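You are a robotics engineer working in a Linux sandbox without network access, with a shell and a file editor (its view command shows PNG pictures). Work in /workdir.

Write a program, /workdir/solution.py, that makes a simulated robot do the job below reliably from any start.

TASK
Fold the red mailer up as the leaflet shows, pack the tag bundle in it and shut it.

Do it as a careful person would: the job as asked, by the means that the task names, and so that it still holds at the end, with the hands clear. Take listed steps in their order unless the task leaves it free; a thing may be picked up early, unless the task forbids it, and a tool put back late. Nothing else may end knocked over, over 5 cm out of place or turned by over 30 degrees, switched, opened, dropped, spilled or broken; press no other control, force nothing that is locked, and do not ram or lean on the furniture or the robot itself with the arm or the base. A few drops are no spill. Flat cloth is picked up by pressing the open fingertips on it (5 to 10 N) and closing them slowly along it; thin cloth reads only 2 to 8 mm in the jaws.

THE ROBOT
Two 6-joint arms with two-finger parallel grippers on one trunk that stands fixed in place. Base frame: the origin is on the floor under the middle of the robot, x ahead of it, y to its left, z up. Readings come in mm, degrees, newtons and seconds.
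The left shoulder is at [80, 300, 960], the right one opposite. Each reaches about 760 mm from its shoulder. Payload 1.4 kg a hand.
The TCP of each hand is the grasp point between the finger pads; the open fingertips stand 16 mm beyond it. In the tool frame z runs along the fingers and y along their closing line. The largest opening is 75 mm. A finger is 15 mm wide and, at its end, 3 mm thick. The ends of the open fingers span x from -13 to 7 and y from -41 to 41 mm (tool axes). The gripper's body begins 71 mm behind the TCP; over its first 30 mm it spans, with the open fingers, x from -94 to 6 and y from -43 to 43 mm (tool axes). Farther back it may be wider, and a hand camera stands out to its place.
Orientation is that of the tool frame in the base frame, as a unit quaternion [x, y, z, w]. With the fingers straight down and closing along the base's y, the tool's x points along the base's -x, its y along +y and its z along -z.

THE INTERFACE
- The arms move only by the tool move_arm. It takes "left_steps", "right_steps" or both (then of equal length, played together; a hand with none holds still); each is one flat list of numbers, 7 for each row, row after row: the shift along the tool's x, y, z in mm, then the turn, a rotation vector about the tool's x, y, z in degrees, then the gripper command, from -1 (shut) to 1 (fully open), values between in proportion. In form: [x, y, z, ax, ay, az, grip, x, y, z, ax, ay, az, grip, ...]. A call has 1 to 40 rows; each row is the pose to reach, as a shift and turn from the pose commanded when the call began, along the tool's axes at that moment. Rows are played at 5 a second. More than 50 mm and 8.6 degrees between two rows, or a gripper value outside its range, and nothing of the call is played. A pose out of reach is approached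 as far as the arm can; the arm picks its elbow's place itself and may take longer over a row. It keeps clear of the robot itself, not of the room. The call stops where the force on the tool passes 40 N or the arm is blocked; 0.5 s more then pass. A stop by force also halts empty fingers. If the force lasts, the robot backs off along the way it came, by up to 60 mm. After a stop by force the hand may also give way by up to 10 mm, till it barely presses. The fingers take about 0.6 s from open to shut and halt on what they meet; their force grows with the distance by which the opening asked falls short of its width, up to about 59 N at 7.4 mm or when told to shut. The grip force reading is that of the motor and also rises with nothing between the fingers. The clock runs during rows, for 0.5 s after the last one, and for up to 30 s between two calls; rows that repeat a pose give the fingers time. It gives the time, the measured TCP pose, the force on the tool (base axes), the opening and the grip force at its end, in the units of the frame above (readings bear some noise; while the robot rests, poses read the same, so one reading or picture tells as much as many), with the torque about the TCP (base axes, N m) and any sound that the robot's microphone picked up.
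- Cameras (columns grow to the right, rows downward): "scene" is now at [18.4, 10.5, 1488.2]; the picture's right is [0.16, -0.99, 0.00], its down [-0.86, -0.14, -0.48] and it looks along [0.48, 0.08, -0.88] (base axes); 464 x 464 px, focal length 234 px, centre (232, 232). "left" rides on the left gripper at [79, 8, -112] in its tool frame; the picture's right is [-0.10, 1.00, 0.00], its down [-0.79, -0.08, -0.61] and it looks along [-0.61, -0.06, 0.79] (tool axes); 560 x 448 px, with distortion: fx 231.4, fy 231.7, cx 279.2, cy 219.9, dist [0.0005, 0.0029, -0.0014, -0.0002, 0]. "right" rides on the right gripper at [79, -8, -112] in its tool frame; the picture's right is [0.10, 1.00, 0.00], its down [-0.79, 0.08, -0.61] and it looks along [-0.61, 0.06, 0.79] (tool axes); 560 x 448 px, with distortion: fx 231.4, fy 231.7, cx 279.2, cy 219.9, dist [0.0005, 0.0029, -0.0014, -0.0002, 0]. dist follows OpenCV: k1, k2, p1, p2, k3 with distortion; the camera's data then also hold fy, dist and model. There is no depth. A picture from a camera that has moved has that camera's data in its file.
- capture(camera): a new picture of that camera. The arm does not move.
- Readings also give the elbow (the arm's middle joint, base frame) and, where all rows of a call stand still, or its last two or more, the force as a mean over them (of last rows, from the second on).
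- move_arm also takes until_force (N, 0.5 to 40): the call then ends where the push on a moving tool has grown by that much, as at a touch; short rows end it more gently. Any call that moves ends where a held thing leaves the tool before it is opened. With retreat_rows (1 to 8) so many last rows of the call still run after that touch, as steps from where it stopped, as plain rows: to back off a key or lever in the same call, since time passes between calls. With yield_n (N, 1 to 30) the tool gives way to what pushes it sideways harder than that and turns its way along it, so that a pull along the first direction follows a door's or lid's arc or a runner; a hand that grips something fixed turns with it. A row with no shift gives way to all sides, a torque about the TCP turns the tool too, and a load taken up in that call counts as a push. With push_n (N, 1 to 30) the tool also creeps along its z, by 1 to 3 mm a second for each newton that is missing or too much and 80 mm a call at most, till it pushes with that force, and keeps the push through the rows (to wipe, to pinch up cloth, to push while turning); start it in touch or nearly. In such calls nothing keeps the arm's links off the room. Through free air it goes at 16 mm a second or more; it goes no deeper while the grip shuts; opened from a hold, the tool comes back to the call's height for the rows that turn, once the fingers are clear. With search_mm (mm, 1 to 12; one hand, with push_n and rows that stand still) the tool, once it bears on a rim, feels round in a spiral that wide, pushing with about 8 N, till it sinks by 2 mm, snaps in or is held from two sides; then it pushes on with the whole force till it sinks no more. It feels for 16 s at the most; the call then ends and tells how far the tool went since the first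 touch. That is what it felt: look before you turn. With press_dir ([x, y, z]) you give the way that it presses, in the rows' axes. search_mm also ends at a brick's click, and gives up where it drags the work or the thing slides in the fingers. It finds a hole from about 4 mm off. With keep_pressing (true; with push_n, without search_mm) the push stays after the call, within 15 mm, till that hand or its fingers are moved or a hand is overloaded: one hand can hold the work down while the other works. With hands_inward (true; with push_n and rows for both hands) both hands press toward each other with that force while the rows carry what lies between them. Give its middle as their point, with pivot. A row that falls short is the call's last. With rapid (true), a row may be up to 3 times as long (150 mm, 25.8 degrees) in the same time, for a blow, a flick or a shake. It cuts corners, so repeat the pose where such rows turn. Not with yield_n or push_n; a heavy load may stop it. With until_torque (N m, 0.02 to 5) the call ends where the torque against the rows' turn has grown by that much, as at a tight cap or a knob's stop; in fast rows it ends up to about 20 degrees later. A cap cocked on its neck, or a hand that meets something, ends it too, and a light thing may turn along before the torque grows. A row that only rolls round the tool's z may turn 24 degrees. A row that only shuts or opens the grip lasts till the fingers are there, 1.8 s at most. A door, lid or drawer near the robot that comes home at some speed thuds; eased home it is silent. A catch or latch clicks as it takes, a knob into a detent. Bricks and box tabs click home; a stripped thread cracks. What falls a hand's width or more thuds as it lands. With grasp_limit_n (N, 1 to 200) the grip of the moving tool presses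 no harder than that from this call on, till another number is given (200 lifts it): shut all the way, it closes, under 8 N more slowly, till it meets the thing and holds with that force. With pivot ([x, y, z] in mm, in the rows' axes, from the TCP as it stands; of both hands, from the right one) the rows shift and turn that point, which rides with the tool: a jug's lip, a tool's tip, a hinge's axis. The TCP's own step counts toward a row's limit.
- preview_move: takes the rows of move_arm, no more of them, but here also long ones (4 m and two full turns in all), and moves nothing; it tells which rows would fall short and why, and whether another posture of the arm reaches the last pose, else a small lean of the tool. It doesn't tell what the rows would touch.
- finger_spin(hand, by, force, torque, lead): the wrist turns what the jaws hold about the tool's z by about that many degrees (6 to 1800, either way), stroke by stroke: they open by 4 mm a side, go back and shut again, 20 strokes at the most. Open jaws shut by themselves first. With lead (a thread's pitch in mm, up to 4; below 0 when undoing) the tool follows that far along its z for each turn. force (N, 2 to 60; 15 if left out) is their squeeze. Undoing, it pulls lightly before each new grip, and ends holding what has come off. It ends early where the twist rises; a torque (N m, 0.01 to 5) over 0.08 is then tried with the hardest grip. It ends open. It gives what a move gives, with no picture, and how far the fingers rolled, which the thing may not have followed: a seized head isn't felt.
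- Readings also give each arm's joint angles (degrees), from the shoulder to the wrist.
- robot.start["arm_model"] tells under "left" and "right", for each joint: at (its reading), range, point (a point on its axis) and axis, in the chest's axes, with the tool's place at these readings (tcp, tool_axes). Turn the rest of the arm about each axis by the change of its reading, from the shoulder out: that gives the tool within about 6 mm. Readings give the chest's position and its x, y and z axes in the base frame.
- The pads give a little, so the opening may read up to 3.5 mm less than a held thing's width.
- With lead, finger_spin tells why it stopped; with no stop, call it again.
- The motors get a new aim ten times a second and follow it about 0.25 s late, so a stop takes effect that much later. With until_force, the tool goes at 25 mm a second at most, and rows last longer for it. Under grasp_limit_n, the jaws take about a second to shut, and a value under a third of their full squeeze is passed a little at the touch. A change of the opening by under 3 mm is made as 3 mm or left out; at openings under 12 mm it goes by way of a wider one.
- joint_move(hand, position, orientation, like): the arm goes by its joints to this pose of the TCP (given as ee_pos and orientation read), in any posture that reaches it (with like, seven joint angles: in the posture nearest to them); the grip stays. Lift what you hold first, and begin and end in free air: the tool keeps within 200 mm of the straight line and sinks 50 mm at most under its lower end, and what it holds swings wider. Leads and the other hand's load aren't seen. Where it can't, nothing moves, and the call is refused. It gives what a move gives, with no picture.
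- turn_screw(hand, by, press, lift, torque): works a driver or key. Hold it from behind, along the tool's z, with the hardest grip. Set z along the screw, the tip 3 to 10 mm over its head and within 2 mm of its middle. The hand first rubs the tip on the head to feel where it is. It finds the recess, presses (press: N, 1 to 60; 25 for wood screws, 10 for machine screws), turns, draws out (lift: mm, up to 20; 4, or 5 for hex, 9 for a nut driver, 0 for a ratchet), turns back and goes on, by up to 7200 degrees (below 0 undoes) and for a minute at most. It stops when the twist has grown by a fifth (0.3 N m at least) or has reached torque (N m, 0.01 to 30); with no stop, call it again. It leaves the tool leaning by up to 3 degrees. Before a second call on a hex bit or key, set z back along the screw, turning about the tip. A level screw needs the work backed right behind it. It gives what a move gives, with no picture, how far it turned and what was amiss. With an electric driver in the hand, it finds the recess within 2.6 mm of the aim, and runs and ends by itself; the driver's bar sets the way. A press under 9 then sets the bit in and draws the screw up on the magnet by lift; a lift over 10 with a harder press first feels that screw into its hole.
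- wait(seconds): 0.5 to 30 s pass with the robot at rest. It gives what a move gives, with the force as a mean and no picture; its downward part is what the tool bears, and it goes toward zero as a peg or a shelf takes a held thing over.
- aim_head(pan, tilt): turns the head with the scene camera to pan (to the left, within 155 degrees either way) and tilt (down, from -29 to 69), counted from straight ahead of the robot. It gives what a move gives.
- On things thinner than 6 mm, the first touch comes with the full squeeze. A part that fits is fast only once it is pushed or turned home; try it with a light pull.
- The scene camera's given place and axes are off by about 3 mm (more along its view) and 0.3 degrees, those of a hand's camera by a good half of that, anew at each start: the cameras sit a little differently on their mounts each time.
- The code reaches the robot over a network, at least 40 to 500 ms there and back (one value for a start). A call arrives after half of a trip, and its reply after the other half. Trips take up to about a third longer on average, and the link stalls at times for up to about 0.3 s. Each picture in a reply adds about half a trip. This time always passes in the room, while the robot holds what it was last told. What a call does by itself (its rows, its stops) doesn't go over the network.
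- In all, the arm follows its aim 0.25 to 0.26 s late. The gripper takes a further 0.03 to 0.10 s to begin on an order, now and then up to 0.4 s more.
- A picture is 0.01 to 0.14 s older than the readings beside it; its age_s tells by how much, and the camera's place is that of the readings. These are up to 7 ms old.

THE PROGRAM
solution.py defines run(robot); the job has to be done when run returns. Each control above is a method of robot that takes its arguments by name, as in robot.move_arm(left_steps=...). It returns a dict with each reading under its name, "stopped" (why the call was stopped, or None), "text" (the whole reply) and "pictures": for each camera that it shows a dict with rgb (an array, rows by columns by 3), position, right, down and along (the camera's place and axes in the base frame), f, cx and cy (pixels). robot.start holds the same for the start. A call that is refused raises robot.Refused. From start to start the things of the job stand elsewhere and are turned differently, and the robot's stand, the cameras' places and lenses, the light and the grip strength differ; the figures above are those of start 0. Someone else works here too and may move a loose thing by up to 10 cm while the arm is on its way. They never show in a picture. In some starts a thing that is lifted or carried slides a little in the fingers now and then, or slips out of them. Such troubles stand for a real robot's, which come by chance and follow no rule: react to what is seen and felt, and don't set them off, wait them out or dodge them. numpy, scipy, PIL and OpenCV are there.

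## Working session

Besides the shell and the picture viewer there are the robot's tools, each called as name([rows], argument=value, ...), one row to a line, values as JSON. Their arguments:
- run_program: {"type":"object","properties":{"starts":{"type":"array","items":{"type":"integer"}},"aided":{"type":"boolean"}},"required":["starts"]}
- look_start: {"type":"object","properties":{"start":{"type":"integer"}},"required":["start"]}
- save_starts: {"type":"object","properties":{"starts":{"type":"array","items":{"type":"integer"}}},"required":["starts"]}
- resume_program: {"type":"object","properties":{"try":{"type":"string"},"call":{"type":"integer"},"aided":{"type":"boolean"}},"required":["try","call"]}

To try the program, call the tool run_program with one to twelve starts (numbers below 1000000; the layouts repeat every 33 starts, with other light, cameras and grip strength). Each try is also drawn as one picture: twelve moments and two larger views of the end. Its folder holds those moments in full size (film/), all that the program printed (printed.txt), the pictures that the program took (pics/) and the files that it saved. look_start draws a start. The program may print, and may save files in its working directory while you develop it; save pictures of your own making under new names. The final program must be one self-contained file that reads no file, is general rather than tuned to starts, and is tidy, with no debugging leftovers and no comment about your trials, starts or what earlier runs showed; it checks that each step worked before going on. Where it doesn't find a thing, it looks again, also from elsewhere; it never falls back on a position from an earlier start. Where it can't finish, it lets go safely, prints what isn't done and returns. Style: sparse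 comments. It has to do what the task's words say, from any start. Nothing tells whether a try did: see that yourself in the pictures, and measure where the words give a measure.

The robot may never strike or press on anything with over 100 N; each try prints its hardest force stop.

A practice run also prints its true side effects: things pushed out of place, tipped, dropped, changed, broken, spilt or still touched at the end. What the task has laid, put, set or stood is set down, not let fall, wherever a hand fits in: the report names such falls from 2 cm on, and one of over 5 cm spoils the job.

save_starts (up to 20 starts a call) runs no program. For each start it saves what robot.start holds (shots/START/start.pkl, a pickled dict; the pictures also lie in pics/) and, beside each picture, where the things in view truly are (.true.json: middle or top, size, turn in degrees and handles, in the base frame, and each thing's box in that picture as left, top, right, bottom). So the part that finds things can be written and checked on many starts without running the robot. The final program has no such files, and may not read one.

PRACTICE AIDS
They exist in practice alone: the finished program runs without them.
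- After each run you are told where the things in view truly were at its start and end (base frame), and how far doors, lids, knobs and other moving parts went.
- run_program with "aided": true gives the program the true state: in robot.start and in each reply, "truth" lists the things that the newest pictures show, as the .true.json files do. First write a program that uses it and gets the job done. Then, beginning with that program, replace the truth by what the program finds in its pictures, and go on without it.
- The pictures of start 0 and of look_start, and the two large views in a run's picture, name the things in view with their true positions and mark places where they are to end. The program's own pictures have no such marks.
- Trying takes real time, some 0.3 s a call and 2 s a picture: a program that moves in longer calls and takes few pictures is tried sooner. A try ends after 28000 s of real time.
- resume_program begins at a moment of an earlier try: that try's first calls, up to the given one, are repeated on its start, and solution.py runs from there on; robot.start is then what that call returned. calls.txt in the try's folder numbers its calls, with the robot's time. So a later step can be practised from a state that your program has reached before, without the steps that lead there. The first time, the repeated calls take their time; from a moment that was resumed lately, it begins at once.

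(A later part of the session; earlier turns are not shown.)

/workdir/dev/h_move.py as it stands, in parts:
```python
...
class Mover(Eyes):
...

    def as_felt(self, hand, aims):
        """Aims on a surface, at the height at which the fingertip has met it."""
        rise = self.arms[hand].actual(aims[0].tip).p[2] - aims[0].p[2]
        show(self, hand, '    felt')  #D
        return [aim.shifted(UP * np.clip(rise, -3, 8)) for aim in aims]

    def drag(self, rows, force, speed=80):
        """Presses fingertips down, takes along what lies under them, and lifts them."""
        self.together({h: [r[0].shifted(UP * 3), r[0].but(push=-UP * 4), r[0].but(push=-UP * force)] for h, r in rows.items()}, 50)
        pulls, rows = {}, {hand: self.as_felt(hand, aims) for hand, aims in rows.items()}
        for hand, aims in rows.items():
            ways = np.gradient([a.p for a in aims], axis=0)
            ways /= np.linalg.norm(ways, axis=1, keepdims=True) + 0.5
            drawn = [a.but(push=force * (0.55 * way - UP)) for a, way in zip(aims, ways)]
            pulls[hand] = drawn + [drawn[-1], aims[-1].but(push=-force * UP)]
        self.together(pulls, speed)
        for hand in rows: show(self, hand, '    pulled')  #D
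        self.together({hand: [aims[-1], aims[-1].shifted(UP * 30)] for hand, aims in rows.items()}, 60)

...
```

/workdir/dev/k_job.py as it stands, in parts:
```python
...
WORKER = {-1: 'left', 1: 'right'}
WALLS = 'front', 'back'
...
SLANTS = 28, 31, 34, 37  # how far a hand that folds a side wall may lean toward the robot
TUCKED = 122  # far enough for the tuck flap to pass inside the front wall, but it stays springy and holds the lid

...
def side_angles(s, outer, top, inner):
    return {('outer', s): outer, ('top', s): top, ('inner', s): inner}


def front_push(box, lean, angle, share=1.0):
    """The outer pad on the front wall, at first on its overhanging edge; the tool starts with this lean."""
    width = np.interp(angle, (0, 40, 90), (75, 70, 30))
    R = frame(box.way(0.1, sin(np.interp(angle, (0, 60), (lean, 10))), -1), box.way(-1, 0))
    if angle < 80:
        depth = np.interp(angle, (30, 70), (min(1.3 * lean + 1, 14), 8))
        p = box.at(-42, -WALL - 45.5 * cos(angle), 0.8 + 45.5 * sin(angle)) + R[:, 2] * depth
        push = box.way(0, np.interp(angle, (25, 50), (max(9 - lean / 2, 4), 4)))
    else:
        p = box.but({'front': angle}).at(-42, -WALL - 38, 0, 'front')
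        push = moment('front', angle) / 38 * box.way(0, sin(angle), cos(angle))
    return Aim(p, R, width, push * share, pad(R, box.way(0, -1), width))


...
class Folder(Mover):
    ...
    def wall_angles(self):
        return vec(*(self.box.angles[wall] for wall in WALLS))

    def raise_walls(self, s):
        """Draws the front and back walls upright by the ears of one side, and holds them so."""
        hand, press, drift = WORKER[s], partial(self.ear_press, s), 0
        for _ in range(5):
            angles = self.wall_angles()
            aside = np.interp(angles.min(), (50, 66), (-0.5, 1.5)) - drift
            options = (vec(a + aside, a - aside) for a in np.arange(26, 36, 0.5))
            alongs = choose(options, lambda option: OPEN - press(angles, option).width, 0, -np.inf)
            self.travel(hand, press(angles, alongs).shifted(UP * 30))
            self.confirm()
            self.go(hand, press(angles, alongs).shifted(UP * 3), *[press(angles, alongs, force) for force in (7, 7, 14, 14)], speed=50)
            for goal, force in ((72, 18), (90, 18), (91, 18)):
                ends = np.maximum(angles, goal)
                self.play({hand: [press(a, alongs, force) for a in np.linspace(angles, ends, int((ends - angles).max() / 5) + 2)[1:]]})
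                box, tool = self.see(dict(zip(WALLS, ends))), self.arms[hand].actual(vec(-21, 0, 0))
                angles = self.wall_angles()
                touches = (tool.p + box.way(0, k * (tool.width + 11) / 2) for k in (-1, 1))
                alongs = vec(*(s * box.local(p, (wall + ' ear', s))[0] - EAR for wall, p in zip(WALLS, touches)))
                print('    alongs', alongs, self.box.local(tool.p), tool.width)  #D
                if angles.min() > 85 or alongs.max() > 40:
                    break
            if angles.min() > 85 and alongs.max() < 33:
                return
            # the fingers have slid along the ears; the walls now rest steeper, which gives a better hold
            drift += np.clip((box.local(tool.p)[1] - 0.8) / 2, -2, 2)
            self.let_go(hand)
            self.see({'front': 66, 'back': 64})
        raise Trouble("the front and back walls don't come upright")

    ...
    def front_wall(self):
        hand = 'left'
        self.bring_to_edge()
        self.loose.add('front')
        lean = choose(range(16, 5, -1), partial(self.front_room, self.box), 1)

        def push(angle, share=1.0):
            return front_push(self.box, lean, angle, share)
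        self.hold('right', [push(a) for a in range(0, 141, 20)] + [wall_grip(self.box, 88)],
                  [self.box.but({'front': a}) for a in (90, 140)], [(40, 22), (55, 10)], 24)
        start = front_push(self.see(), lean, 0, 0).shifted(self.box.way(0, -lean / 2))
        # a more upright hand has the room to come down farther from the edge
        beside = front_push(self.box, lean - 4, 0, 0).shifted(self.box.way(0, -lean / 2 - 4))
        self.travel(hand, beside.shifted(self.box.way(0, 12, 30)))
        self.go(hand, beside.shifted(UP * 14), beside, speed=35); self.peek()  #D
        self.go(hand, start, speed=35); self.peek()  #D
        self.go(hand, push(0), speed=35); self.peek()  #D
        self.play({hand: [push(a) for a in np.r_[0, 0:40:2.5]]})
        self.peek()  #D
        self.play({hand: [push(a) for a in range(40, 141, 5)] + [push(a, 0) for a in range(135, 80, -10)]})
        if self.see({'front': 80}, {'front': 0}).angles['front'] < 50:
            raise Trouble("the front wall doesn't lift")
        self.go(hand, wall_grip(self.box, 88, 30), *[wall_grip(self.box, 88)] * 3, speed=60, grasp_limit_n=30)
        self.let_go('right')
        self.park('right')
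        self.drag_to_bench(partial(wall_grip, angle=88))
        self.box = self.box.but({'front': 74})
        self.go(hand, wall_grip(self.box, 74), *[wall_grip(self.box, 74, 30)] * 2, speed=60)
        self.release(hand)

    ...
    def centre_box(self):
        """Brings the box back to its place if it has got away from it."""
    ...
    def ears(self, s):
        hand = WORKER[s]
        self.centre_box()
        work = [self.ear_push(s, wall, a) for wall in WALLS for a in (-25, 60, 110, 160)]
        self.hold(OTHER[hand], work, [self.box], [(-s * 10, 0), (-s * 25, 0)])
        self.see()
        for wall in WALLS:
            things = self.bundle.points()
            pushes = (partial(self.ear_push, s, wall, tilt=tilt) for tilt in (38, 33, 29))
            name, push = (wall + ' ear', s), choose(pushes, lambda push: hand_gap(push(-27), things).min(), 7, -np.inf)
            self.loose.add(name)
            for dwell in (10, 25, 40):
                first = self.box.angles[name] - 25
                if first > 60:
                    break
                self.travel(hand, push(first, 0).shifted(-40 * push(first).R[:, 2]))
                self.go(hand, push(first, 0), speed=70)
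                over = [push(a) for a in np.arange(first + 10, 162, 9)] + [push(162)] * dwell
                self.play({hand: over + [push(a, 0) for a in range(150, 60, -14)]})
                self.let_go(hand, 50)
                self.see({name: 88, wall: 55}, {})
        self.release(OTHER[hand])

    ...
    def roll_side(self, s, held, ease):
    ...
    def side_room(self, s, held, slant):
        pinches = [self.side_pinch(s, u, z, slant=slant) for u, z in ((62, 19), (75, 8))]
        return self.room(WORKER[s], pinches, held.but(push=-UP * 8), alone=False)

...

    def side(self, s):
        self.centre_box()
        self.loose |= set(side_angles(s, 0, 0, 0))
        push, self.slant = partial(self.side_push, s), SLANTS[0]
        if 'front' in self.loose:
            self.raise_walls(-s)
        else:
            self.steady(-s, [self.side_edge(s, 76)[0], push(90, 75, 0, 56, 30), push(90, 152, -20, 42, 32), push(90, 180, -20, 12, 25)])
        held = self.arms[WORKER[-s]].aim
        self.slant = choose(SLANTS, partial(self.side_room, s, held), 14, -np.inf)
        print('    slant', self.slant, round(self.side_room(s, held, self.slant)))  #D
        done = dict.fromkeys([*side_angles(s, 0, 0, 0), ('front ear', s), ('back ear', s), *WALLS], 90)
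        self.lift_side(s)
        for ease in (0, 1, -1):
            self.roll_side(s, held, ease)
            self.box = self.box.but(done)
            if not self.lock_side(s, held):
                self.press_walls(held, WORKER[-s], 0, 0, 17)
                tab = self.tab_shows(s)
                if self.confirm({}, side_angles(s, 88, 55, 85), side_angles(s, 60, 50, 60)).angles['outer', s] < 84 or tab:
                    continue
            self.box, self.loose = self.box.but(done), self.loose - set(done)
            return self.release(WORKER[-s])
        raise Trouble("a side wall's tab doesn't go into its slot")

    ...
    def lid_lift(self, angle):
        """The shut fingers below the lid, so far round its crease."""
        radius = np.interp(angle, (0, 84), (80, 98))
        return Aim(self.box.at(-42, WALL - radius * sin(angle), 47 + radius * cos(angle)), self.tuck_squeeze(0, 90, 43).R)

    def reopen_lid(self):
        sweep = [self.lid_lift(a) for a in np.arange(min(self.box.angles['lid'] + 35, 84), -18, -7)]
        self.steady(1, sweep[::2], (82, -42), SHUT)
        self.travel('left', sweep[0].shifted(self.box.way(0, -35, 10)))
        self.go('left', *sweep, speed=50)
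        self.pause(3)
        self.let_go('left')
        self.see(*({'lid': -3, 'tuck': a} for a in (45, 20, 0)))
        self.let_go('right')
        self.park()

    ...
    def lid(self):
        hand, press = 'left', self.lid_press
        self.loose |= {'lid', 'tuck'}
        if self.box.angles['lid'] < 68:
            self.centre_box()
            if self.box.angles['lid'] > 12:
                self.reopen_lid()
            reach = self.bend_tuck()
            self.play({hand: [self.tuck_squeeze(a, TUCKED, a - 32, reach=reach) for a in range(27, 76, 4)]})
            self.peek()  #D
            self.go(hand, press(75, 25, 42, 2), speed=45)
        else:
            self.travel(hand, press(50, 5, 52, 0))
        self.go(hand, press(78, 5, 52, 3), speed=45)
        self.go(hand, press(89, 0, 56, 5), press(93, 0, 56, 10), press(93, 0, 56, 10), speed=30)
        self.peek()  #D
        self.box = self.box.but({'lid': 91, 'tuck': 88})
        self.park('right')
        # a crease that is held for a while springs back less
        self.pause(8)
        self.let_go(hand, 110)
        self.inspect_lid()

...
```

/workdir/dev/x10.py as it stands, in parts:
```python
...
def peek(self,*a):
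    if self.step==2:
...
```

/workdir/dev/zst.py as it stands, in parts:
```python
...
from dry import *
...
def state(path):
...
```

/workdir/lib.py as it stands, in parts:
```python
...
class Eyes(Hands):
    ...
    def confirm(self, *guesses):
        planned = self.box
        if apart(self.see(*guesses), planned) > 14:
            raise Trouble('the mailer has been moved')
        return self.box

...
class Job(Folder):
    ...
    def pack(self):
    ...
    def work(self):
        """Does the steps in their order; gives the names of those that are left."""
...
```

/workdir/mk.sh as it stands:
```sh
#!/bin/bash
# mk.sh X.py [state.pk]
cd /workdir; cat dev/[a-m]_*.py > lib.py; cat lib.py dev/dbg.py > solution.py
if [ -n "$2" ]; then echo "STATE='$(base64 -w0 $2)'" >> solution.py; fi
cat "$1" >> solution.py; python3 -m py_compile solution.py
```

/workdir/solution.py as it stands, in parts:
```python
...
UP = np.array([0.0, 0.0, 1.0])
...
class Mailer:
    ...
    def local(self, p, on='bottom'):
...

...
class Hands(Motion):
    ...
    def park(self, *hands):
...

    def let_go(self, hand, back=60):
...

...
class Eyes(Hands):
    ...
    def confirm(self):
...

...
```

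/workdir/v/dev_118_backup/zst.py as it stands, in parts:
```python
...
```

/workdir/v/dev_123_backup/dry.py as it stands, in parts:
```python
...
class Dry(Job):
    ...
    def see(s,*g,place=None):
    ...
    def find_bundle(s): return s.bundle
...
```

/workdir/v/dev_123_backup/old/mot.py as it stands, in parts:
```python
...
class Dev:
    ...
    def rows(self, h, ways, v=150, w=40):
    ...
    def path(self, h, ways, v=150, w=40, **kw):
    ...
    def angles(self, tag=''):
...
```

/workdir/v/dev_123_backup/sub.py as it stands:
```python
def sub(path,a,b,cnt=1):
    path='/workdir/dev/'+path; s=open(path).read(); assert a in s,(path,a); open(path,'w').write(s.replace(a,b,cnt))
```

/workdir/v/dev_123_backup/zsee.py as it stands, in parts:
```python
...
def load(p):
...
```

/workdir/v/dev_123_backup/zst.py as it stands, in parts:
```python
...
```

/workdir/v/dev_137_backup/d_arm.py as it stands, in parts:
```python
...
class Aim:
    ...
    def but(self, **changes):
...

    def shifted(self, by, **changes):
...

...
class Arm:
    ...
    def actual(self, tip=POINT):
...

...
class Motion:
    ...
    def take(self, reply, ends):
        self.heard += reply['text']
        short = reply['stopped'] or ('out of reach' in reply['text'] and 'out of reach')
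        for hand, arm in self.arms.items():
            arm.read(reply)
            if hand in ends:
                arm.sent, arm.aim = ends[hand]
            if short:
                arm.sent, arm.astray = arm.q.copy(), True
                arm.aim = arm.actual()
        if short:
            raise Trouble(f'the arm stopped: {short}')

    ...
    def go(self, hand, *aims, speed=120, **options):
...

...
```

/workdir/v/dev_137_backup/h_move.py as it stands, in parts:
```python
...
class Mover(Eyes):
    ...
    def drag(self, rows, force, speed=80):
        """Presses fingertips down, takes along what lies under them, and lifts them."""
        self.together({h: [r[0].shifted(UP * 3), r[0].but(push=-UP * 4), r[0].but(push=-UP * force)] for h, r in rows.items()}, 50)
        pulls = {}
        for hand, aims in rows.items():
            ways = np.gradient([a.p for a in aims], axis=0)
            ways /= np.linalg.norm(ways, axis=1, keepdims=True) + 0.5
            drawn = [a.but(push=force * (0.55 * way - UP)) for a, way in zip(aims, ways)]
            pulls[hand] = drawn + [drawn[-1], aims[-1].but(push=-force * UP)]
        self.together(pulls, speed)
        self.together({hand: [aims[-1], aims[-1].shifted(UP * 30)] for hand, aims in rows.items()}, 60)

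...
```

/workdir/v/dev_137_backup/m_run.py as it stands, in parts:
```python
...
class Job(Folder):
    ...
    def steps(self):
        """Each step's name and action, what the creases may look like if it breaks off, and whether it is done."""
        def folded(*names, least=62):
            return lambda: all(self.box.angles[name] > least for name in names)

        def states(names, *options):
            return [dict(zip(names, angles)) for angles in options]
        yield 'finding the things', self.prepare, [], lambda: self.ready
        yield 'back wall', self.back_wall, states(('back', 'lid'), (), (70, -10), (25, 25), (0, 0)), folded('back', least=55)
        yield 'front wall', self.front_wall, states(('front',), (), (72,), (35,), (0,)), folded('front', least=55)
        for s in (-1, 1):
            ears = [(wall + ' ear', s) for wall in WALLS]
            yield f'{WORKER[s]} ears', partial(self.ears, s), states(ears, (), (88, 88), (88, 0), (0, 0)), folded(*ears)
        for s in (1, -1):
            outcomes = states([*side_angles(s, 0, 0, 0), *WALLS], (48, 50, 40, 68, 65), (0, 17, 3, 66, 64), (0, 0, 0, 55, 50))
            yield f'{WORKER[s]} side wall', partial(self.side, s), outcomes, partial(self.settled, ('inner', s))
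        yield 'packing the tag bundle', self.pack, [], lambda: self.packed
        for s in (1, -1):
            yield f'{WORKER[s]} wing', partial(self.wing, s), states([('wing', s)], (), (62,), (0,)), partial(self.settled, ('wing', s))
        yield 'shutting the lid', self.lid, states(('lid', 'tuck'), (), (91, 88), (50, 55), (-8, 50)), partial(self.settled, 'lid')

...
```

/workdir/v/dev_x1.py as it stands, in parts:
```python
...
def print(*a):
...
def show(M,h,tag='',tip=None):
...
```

```bash
cd /workdir && cat > /tmp/e1.py <<'E'
import sys; sys.path.insert(0,'/workdir/dev')
from sub import sub
sub('k_job.py','min(1.3 * lean + 1, 14)','min(1.3 * lean - 1, 14)')
sub('k_job.py','''        self.go(hand, beside.shifted(UP * 14), beside, speed=35); self.peek()  #D
        self.go(hand, start, speed=35); self.peek()  #D
        self.go(hand, push(0), speed=35); self.peek()  #D
''','''        self.go(hand, beside.shifted(UP * 14), beside, start, push(0), speed=35)
''')
sub('h_move.py','''    def as_felt(self, hand, aims):
        """Aims on a surface, at the height at which the fingertip has met it."""
        rise = self.arms[hand].actual(aims[0].tip).p[2] - aims[0].p[2]
        show(self, hand, '    felt')  #D
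        return [aim.shifted(UP * np.clip(rise, -3, 8)) for aim in aims]

''','')
sub('h_move.py','pulls, rows = {}, {hand: self.as_felt(hand, aims) for hand, aims in rows.items()}','pulls = {}')
sub('h_move.py','''        for hand in rows: show(self, hand, '    pulled')  #D
''','')
sub('k_job.py','(50, 66), (-0.5, 1.5)) - drift','(50, 66), (-0.5, 0.3)) - drift')
sub('k_job.py','drift += np.clip((box.local(tool.p)[1] - 0.8) / 2, -2, 2)','drift += np.clip((alongs[0] - alongs[1]) / 12, -1.3, 1.3)')
sub('d_arm.py','''                arm.aim = arm.actual()
        if short:''','''                arm.aim = arm.actual().but(push=arm.aim.push)
        if short:''')
sub('k_job.py','''    def side(self, s):
        self.centre_box()
        self.loose |= set(side_angles(s, 0, 0, 0))
        push, self.slant = partial(self.side_push, s), SLANTS[0]
        if 'front' in self.loose:
''','''    def hold_for_side(self, s):
        """Holds the box by the opposite side, with the front and back walls upright; gives that hand's aim."""
        push, self.slant = partial(self.side_push, s), SLANTS[0]
        if 'front' in self.loose:
''')
sub('k_job.py','''        print('    slant', self.slant, round(self.side_room(s, held, self.slant)))  #D
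        done =''','''        print('    slant', self.slant, round(self.side_room(s, held, self.slant)))  #D
        return held

    def side(self, s):
        self.centre_box()
        self.loose |= set(side_angles(s, 0, 0, 0))
        held = self.hold_for_side(s)
        done =''')
sub('k_job.py','''        for ease in (0, 1, -1):
            self.roll_side(s, held, ease)
''','''        for ease in (0, 1, -1):
            if 'front' in self.loose and self.wall_angles().min() < 84.5:
                self.park(WORKER[s])
                self.let_go(WORKER[-s])
                self.see({}, *({'front': 68, 'back': 66, **side_angles(s, *angles)} for angles in UNLOCKED))
                held = self.hold_for_side(s)
            self.roll_side(s, held, ease)
''')
sub('k_job.py','''if self.confirm({}, side_angles(s, 88, 55, 85), side_angles(s, 60, 50, 60)).angles['outer', s] < 84 or tab:''',
'''if self.confirm({}, *(side_angles(s, *angles) for angles in UNLOCKED)).angles['outer', s] < 84 or tab:''')
sub('k_job.py','''TUCKED = 122''','''UNLOCKED = (88, 55, 85), (55, 50, 50), (18, 20, 65), (0, 17, 3)  # what the three creases of an unfinished side may look like
TUCKED = 122''')
sub('m_run.py','''            outcomes = states([*side_angles(s, 0, 0, 0), *WALLS], (48, 50, 40, 68, 65), (0, 17, 3, 66, 64), (0, 0, 0, 55, 50))
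''','''            outcomes = states([*WALLS, *side_angles(s, 0, 0, 0)], (55, 50, 0, 0, 0), *((68, 66, *angles) for angles in UNLOCKED))
''')
sub('k_job.py','''    def reopen_lid(self):
        sweep = [self.lid_lift(a) for a in np.arange(min(self.box.angles['lid'] + 35, 84), -18, -7)]
''','''    def push_lid_back(self, end, *guesses):
        sweep = [self.lid_lift(a) for a in np.linspace(min(self.box.angles['lid'] + 35, 84), end, 14)]
''')
sub('k_job.py',"self.see(*({'lid': -3, 'tuck': a} for a in (45, 20, 0)))","self.see(*guesses)")
sub('k_job.py',"                self.reopen_lid()\n","                self.push_lid_back(-14, *({'lid': -3, 'tuck': a} for a in (45, 20, 0)))\n")
sub('m_run.py','''        self.centre_box()
        for _ in range(4):
            self.find_bundle()
''','''        self.centre_box()
        if self.box.angles['lid'] > -9:
            self.push_lid_back(-48, {'lid': -18}, {'lid': -8})
        for _ in range(4):
            self.find_bundle()
''')
E
python3 /tmp/e1.py && ./mk.sh dev/x1.py && cp v/final_123.py solution.py && cat dev/dry.py | head -80; python3 - <<'E'
import glob,pickle
for f in sorted(glob.glob('/workdir/runs/*/state7.pk')):
    st=pickle.load(open(f,'rb')); a=st['box'][1]; print(f.split('/')[3],round(a['lid']),round(a['back']),end=' | ')
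E
```

```text
import sys,pickle,time,traceback,builtins; sys.path.insert(0,'/workdir')
import lib
from lib import *
np.set_printoptions(precision=0, suppress=True, linewidth=200)
T=pickle.load(open('/workdir/dev/tables.pk','rb')); L=pickle.load(open('/workdir/dev/layouts.pk','rb'))
GN='margin links h1 h2 bodyH bodyL floor card leaflet'.split()
class Fake:
    Refused=KeyError
    def __init__(s,i):
        s.start=pickle.load(open(f'/workdir/shots/{i}/start.pkl','rb')); s.r={k:v for k,v in s.start.items() if k!='pictures'}; s.r['text']='heard: click'; s.n=0; s.rows=0
    def move_arm(s,**kw):
        s.n+=1
        for h in HANDS:
            if h+'_steps' in kw:
                rows=np.array(kw[h+'_steps']).reshape(-1,7); s.rows+=len(rows); prev=np.zeros(7)
                for r in rows:
                    if np.linalg.norm(r[:3]-prev[:3])>50 or np.linalg.norm(rotvec(spin(prev[3:6]).T@spin(r[3:6])))>8.6: raise KeyError(f'row too long {r-prev}')
                    prev=r
                R=Rotation.from_quat(s.r[h+'_orientation']).as_matrix(); s.r[h+'_ee_pos']=np.array(s.r[h+'_ee_pos'])+R@r[:3]; s.r[h+'_orientation']=Rotation.from_matrix(R@spin(r[3:6])).as_quat(); s.r[h+'_gripper_width']=(r[6]+1)*37.5
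        return s.r
    def wait(s,**kw): return s.r
    def joint_move(s,**kw): return s.r
class Dry(Job):
    def __getattr__(s,n):
        if n in('peek','bundled','override'): return lambda *a:None
        raise AttributeError(n)
    def troubled(s): raise
    def crashed(s): raise
    def skipped(s,k,name): s.name=name; return k>s.stop
    def see(s,*g,place=None):
        if g: s.box=s.box.but(g[s.__dict__.pop('pick',0)])
        return s.box
    def turn_wing(s,k): super().turn_wing(k); s.pick=1
    def look(s,c): return None
    def find_bundle(s): return s.bundle
    def check_hold(s): pass
    def survey(s):
        s.play({h:s.swing(h,a.aim_at(PARK,SHUT)) for h,a in s.arms.items()})
        t=T[s.i]; s.box=Mailer(L[s.i]['m']); s.bundle=Bundle(L[s.i]['b']); r={6:-170,16:-170,26:-270}.get(s.i,round((t[1]+20)/50)*50-20); s.table=Table(t[0],r,r+680,t[3])
    def calibrate(s,n):
        s.park()
        for h in HANDS:
            v=s.viewpoints(h,n,[]); s.log.append(f'v{len(v)}')
            for a in v: s.travel(h,a)
            s.park(h)
    def drag(s,rows,*f): s.log.append('.' if len(rows)==2 else f'z{list(rows.values())[0][0].p[2]-TABLE:.0f}'); super().drag(rows,*f)
    def prepare(s): super().prepare(); s.log.append(f'R{s.bundle_room(s.bundle):.0f}@{outward("right",s.bundle.origin)[1]:.0f}')
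    def carry_bundle(s,goal):
        ok=super().carry_bundle(goal)
        if ok: s.log.append(f'carry{goal.place}')
        return ok
    def play(s,rows,**o):
        for i in range(max(map(len,rows.values()))):
            now={h:rows[h][min(i,len(rows[h])-1)] if h in rows else s.arms[h].aim for h in HANDS}
            if i%2==0 and s.table or s.table and i==max(map(len,rows.values()))-1:
                for h in rows:
                    s.room(h,[now[h]],now[OTHER[h]]); who=next(f.name for f in traceback.extract_stack()[::-1] if f.name not in('play','go','together','travel','park','let_go'))
                    for n,g in zip(GN,s.gaps):
                        if g<(4 if n in('margin','links','bodyH','bodyL') else 2): k=(s.name[:9],who,h[0],n); s.low[k]=min(s.low.get(k,99),g)
        super().play(rows,**o)
def one(i,stop=99):
    M=Dry(Fake(i)); M.i=i; M.log=[]; M.low={}; M.stop=stop; t=time.time()
    lib.search_bundle=lambda *a,**k:M.bundle; lib.print=lambda *a:a[0].startswith(('    alongs','    reach')) or M.log.append(' '.join(map(str,a))[:40])
    try: M.log.append(' '.join(M.work()) or 'OK')
    except Exception as e:
        M.log.append(f'FAIL {M.name} {e!r} '+'<'.join(f'{f.name}' for f in traceback.extract_tb(e.__traceback__)[::-1][:6])+str(M.gaps))
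    builtins.print(i,f'xe={T[i][0]:.0f}',' '.join(M.log),f'calls={M.robot.n} rows={M.robot.rows} cpu={time.time()-t:.0f}',''.join(f'\n      {" ".join(k)} {v:.0f}' for k,v in M.low.items()),flush=True)
if __name__=='__main__':
    stop=int(sys.argv[1])
    for i in map(int,sys.argv[2:]): one(i,stop)
074_start11 -14 90 | 075_start11 -14 90 | 076_start11 -14 90 | 077_start11 -14 90 | 079_start8 -18 90 | 081_start0 -17 90 | 081_start1 -20 90 | 081_start12 -16 90 | 081_start20 -16 90 | 082_start12 -16 90 | 086_start13 -7 90 | 086_start22 -16 90 | 086_start5 -17 90 | 094_start10 -46 90 | 094_start13 -17 90 | 094_start14 -16 90 | 094_start17 -18 90 | 094_start4 -17 90 | 094_start6 -19 90 | 094_start7 -54 90 | 100_start15 -18 90 | 100_start16 -19 90 | 100_start19 -17 90 | 100_start21 -11 90 | 100_start23 -16 90 | 100_start25 -17 90 | 100_start26 -18 90 | 100_start29 -18 90 | 100_start30 -18 90 | 106_start0 -17 90 | 106_start19 -16 90 | 106_start22 -16 90 | 106_start23 -18 90 | 106_start24 -16 90 | 106_start27 -18 90 | 106_start28 -17 90 | 106_start29 -18 90 | 106_start30 -16 90 | 106_start31 -17 90 | 106_start32 -17 90 | 106_start5 -18 90 | 115_start10 -17 90 | 115_start12 -18 90 | 115_start13 -17 90 | 115_start18 -18 90 | 115_start2 -16 90 | 115_start21 -17 90 | 115_start28 -10 90 | 115_start3 -18 90 | 115_start30 -16 90 | 115_start6 -18 90 | 115_start7 -18 90 | 115_start9 -9 90 | 122_start23 -16 90 | 122_start26 -19 90 | 122_start28 -19 90 | 122_start30 -16 90 | 122_start7 -17 90 | 122_start951 -17 90 | 126_start2532 -11 90 | 126_start2566 -18 90 | 138_start2730 -15 90 | 138_start2733 -18 90 | 138_start2743 -17 90 | 138_start2763 -17 90 | 138_start2785 -17 90 | 
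```

```bash
cd /workdir && cat > dev/zpl.py <<'E'
import sys; sys.path.insert(0,'/workdir/dev')
from zst import *
lib.print=lambda *a:None
for path in sys.argv[1:]:
  for lid in (-7,2):
    M=state(path); M.box=M.box.but({'lid':lid}); lib.search_bundle=lambda *a,**k:M.bundle
    try: M.pack(); r='ok '+' '.join(M.log)
    except Exception as e: r=f'FAIL {e} '+'<'.join(f.name for f in traceback.extract_tb(e.__traceback__)[::-1][:4])+str(M.gaps)
    builtins.print(path,M.box.place,lid,r,'; '.join(f'{" ".join(k[1:])} {v:.0f}' for k,v in M.low.items()),flush=True)
E
python3 dev/zpl.py runs/138_start2785/state7.pk runs/138_start2733/state7.pk runs/122_start30/state7.pk runs/122_start23/state7.pk runs/115_start6/state7.pk; grep -h "== 7" runs/138_start2785/out.txt runs/115_start9/out.txt runs/115_start28/out.txt runs/126_start2532/out.txt
```

```text
runs/138_start2785/state7.pk [412.7  76.2 -90.2] -7 ok carry[414.7  76.2 -90.2] 
runs/138_start2785/state7.pk [412.7  76.2 -90.2] 2 ok carry[414.7  76.2 -90.2] 
runs/138_start2733/state7.pk [410.8  75.  -89.7] -7 ok carry[412.8  75.  -89.7] 
runs/138_start2733/state7.pk [410.8  75.  -89.7] 2 ok carry[412.8  75.  -89.7] 
runs/122_start30/state7.pk [468.9  76.  -90. ] -7 ok carry[470.9  76.  -90. ] 
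runs/122_start30/state7.pk [468.9  76.  -90. ] 2 ok carry[470.9  76.  -90. ] 
runs/122_start23/state7.pk [424.8  76.6 -89.8] -7 ok z19 carry[410.3 -95.4 -89.8] carry[426.8  76.6 -89.8] 
runs/122_start23/state7.pk [424.8  76.6 -89.8] 2 ok z19 carry[410.3 -95.4 -89.8] carry[426.8  76.6 -89.8] 
runs/115_start6/state7.pk [407.9  78.5 -89.5] -7 ok carry[409.9  78.5 -89.5] 
runs/115_start6/state7.pk [407.9  78.5 -89.5] 2 ok carry[409.9  78.5 -89.5] 
== 7 packing the tag bundle call 290 t=543 cpu=26
== 7 packing the tag bundle call 339 t=526 cpu=23
== 7 packing the tag bundle call 286 t=530 cpu=20
== 7 packing the tag bundle call 286 t=501 cpu=27
```

```bash
cd /workdir && cat > dev/x11.py <<'E'
USE_TRUTH=False; ONCE=False; PEEK=False
def main(M,S):
    M.box=M.box.but({'lid':-7}); print('left:',M.work())
E
./mk.sh dev/x11.py runs/115_start9/state7.pk
```

```text
(no output)
```

resume_program(try="115_start9", call=339, aided=true)

```text
start 9: the program ran to its end; ended at 780 s after 123 calls; force stops 0; side effects: none; picture: runs/139_start9/film.png
truly, at the start (base frame, mm): red mailer middle [395.0, 89.0, 741.0], turned -124.0 degrees; tag bundle middle [511.0, -142.0, 751.0], turned -107.0 degrees; red mailer inside top [398.0, 86.0, 742.0], turned -124.0 degrees; red mailer front wall middle [338.0, 127.0, 741.0], turned to 0.0 degrees (shut 90.0, open 0.0); red mailer right front ear middle [284.0, 46.0, 741.0], turned to -0.0 degrees (shut 90.0, open 0.0); red mailer left front ear middle [394.0, 208.0, 741.0], turned to -0.0 degrees (shut 90.0, open 0.0); red mailer right outer wall middle [336.0, 2.0, 741.0], turned to -0.0 degrees (shut 90.0, open 0.0); red mailer left outer wall middle [454.0, 175.0, 741.0], turned to -0.0 degrees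 (shut 90.0, open 0.0); red mailer right wall top middle [322.0, -19.0, 741.0], turned to -0.0 degrees (shut 90.0, open 0.0); red mailer left wall top middle [468.0, 196.0, 741.0], turned to -0.0 degrees (shut 90.0, open 0.0); red mailer back wall middle [453.0, 50.0, 741.0], turned to -0.0 degrees (shut 90.0, open 0.0); red mailer right inner wall middle [308.0, -40.0, 741.0], turned to 0.0 degrees (shut 90.0, open 0.0); red mailer left inner wall middle [482.0, 217.0, 741.0], turned to 0.0 degrees (shut 90.0, open 0.0); red mailer right back ear middle [396.0, -30.0, 741.0], turned to 0.0 degrees (shut 90.0, open 0.0); red mailer left back ear middle [506.0, 131.0, 741.0], turned to 0.0 degrees (shut 90.0, open 0.0); red mailer lid middle [509.0, 11.0, 741.0], turned to -0.0 degrees (shut 90.0, open 0.0)
truly, at the end (base frame, mm): red mailer inside top [401.0, 80.0, 742.0], turned -88.0 degrees; red mailer left wall top middle [394.0, 158.0, 788.0], turned to 92.9 degrees (shut 90.0, open 0.0); red mailer left outer wall middle [394.0, 161.0, 765.0], turned to 89.4 degrees (shut 90.0, open 0.0); red mailer left inner wall middle [394.0, 156.0, 765.0], turned to 86.2 degrees (shut 90.0, open 0.0); red mailer left lid wing middle [393.0, 151.0, 769.0], turned to 93.0 degrees (shut 90.0, open 0.0)
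truly, parts that move: red mailer front wall turns from 90 (shut) to 0 (open) degrees: 0 at the start, 0 to 91.6 on the way, 89.4 at the end; red mailer right front ear turns from 90 (shut) to 0 (open) degrees: -0 at the start, -1.1 to 90.2 on the way, 90.1 at the end; red mailer left front ear turns from 90 (shut) to 0 (open) degrees: -0 at the start, -1.1 to 98.8 on the way, 89.4 at the end; red mailer right outer wall turns from 90 (shut) to 0 (open) degrees: -0 at the start, -6.5 to 90.6 on the way, 89.4 at the end; red mailer left outer wall turns from 90 (shut) to 0 (open) degrees: -0 at the start, -0 to 90.6 on the way, 89.4 at the end; red mailer right wall top turns from 90 (shut) to 0 (open) degrees: -0 at the start, -0.1 to 103 on the way, 93.6 at the end; red mailer left wall top turns from 90 (shut) to 0 (open) degrees: -0 at the start, -0 to 102.8 on the way, 92.9 at the end; red mailer back wall turns from 90 (shut) to 0 (open) degrees: -0 at the start, -0 to 140.3 on the way, 91.1 at the end
```

```bash
cd /workdir && cp v/final_123.py solution.py; ls runs | tail -2; cut -c1-150 runs/139*/out.txt | head -70
```

```text
138_start2792
139_start9
== 7 packing the tag bundle call 339 t=526 cpu=1
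 342 steady sr [405.  78. -90.] e[-0.2 -1.2  0.1] 0.94/418 lid=-8
 345 steady sr [404.  79. -90.] e[-0.2 -0.5  0.4] 0.92/392 lid=-6
 352 push_lid_back slr [406.  78. -90.] e[ 0.5 -1.5  0.1] 0.89/503 lid=-16
   356 bundle [ 579.  -205.  -127.5] [-3.5 -0.4 -2.3] ([580.0, -204.0, 751.0], 0)
   358 bundle [ 582. -209. -126.] [-0.5 -4.4 -0.8] ([580.0, -204.0, 751.0], 0)
 363 carry_bundle sr [406.  79. -90.] e[ 0.1 -0.1 -0.1] 0.87/355 lid=-15
 368 pack s [411.  79. -88.] e[-0.1 -0.5  0.3] 0.97/330 lid=-17?
   369 bundle [411.   79.  -88.5] [-0.5 -0.4 -0.3] ([409.0, 80.0, 753.0], 0)
== 8 right wing call 369 t=583 cpu=3
 372 steady sl [411.  79. -88.] e[ 0.7 -0.5  0.2] 0.96/414 lid=-17 Rw=-0?
 375 steady sl [411.  79. -88.] e[ 0.7 -0.5  0.3] 0.93/347 lid=-17 Rw=-0?
 385 wing slr [412.  77. -88.] e[ 1.2 -2.3 -0.1] 0.88/622 lid=-9 Rw=68
 393 wing slr [412.  77. -88.] e[ 1.2 -2.   0. ] 0.89/527 lid=-9 Rw=87
 397 attempt s [411.  78. -88.] e[0.6 0.  0.4] 0.96/321 lid=-8?
== 9 left wing call 397 t=640 cpu=5
 400 steady sr [411.  77. -88.] e[ 0.  -1.9 -0.1] 0.97/470 lid=-9 Lw=-0?
 403 steady sr [411.  78. -88.] e[ 0.1 -0.5  0.2] 0.94/402 lid=-9 Lw=-0?
 413 wing slr [412.  79. -88.] e[1.2 0.6 0.2] 0.93/611 lid=-9 Lw=67
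 421 wing slr [411.  79. -88.] e[0.5 0.4 0.4] 0.94/546 lid=-9 Lw=94
 425 attempt s [410.  79. -88.] e[-0.2 -0.1  0.2] 0.97/310 lid=-9?
== 10 shutting the lid call 425 t=698 cpu=7
 428 steady sr [411.  78. -88.] e[ 0.5 -1.3  0.3] 0.97/427 lid=-9 tuck=0
 431 steady sr [410.  79. -89.] e[-0.1 -0.2  0. ] 0.98/403 lid=-10 tuck=2
 440 fold_tuck slr [411.  78. -89.] e[ 0.1 -0.8 -0.1] 0.94/492 lid=-7 tuck=65
 445 bend_tuck slr [410.  79. -88.] e[-0.6 -0.3  0.2] 0.89/441 lid=20 tuck=114
    reach 26.9
 456 inspect_lid sl [400.  79. -88.] e[ 0.7 -0.1  0.1] 0.95/524 lid=84/92 tuck=100/88
 460 inspect_lid sr [401.  77. -88.] e[ 1.4 -2.2 -0.3] 0.92/525 lid=89 tuck=84
 462 attempt s [399.  79. -88.] e[-6.9 -0.9 -4.6] 0.88/277 
left: []
== end call 462 t=780 cpu=10
```

```bash
cd /workdir && python3 final.py && cp solution.py v/final_140.py && rm -rf v/dev_140_backup && mkdir v/dev_140_backup && cp dev/[a-m]_*.py v/dev_140_backup/ && python3 -c "print([l+33*(85+i) for i,l in enumerate((0,4,27,13,20,30,9,28,22,24,17,3))])"
```

```text
unused local lift_side a
2124 lines; longest 139 ; over 140: 0
[2805, 2842, 2898, 2917, 2957, 3000, 3012, 3064, 3091, 3126, 3152, 3171]
```

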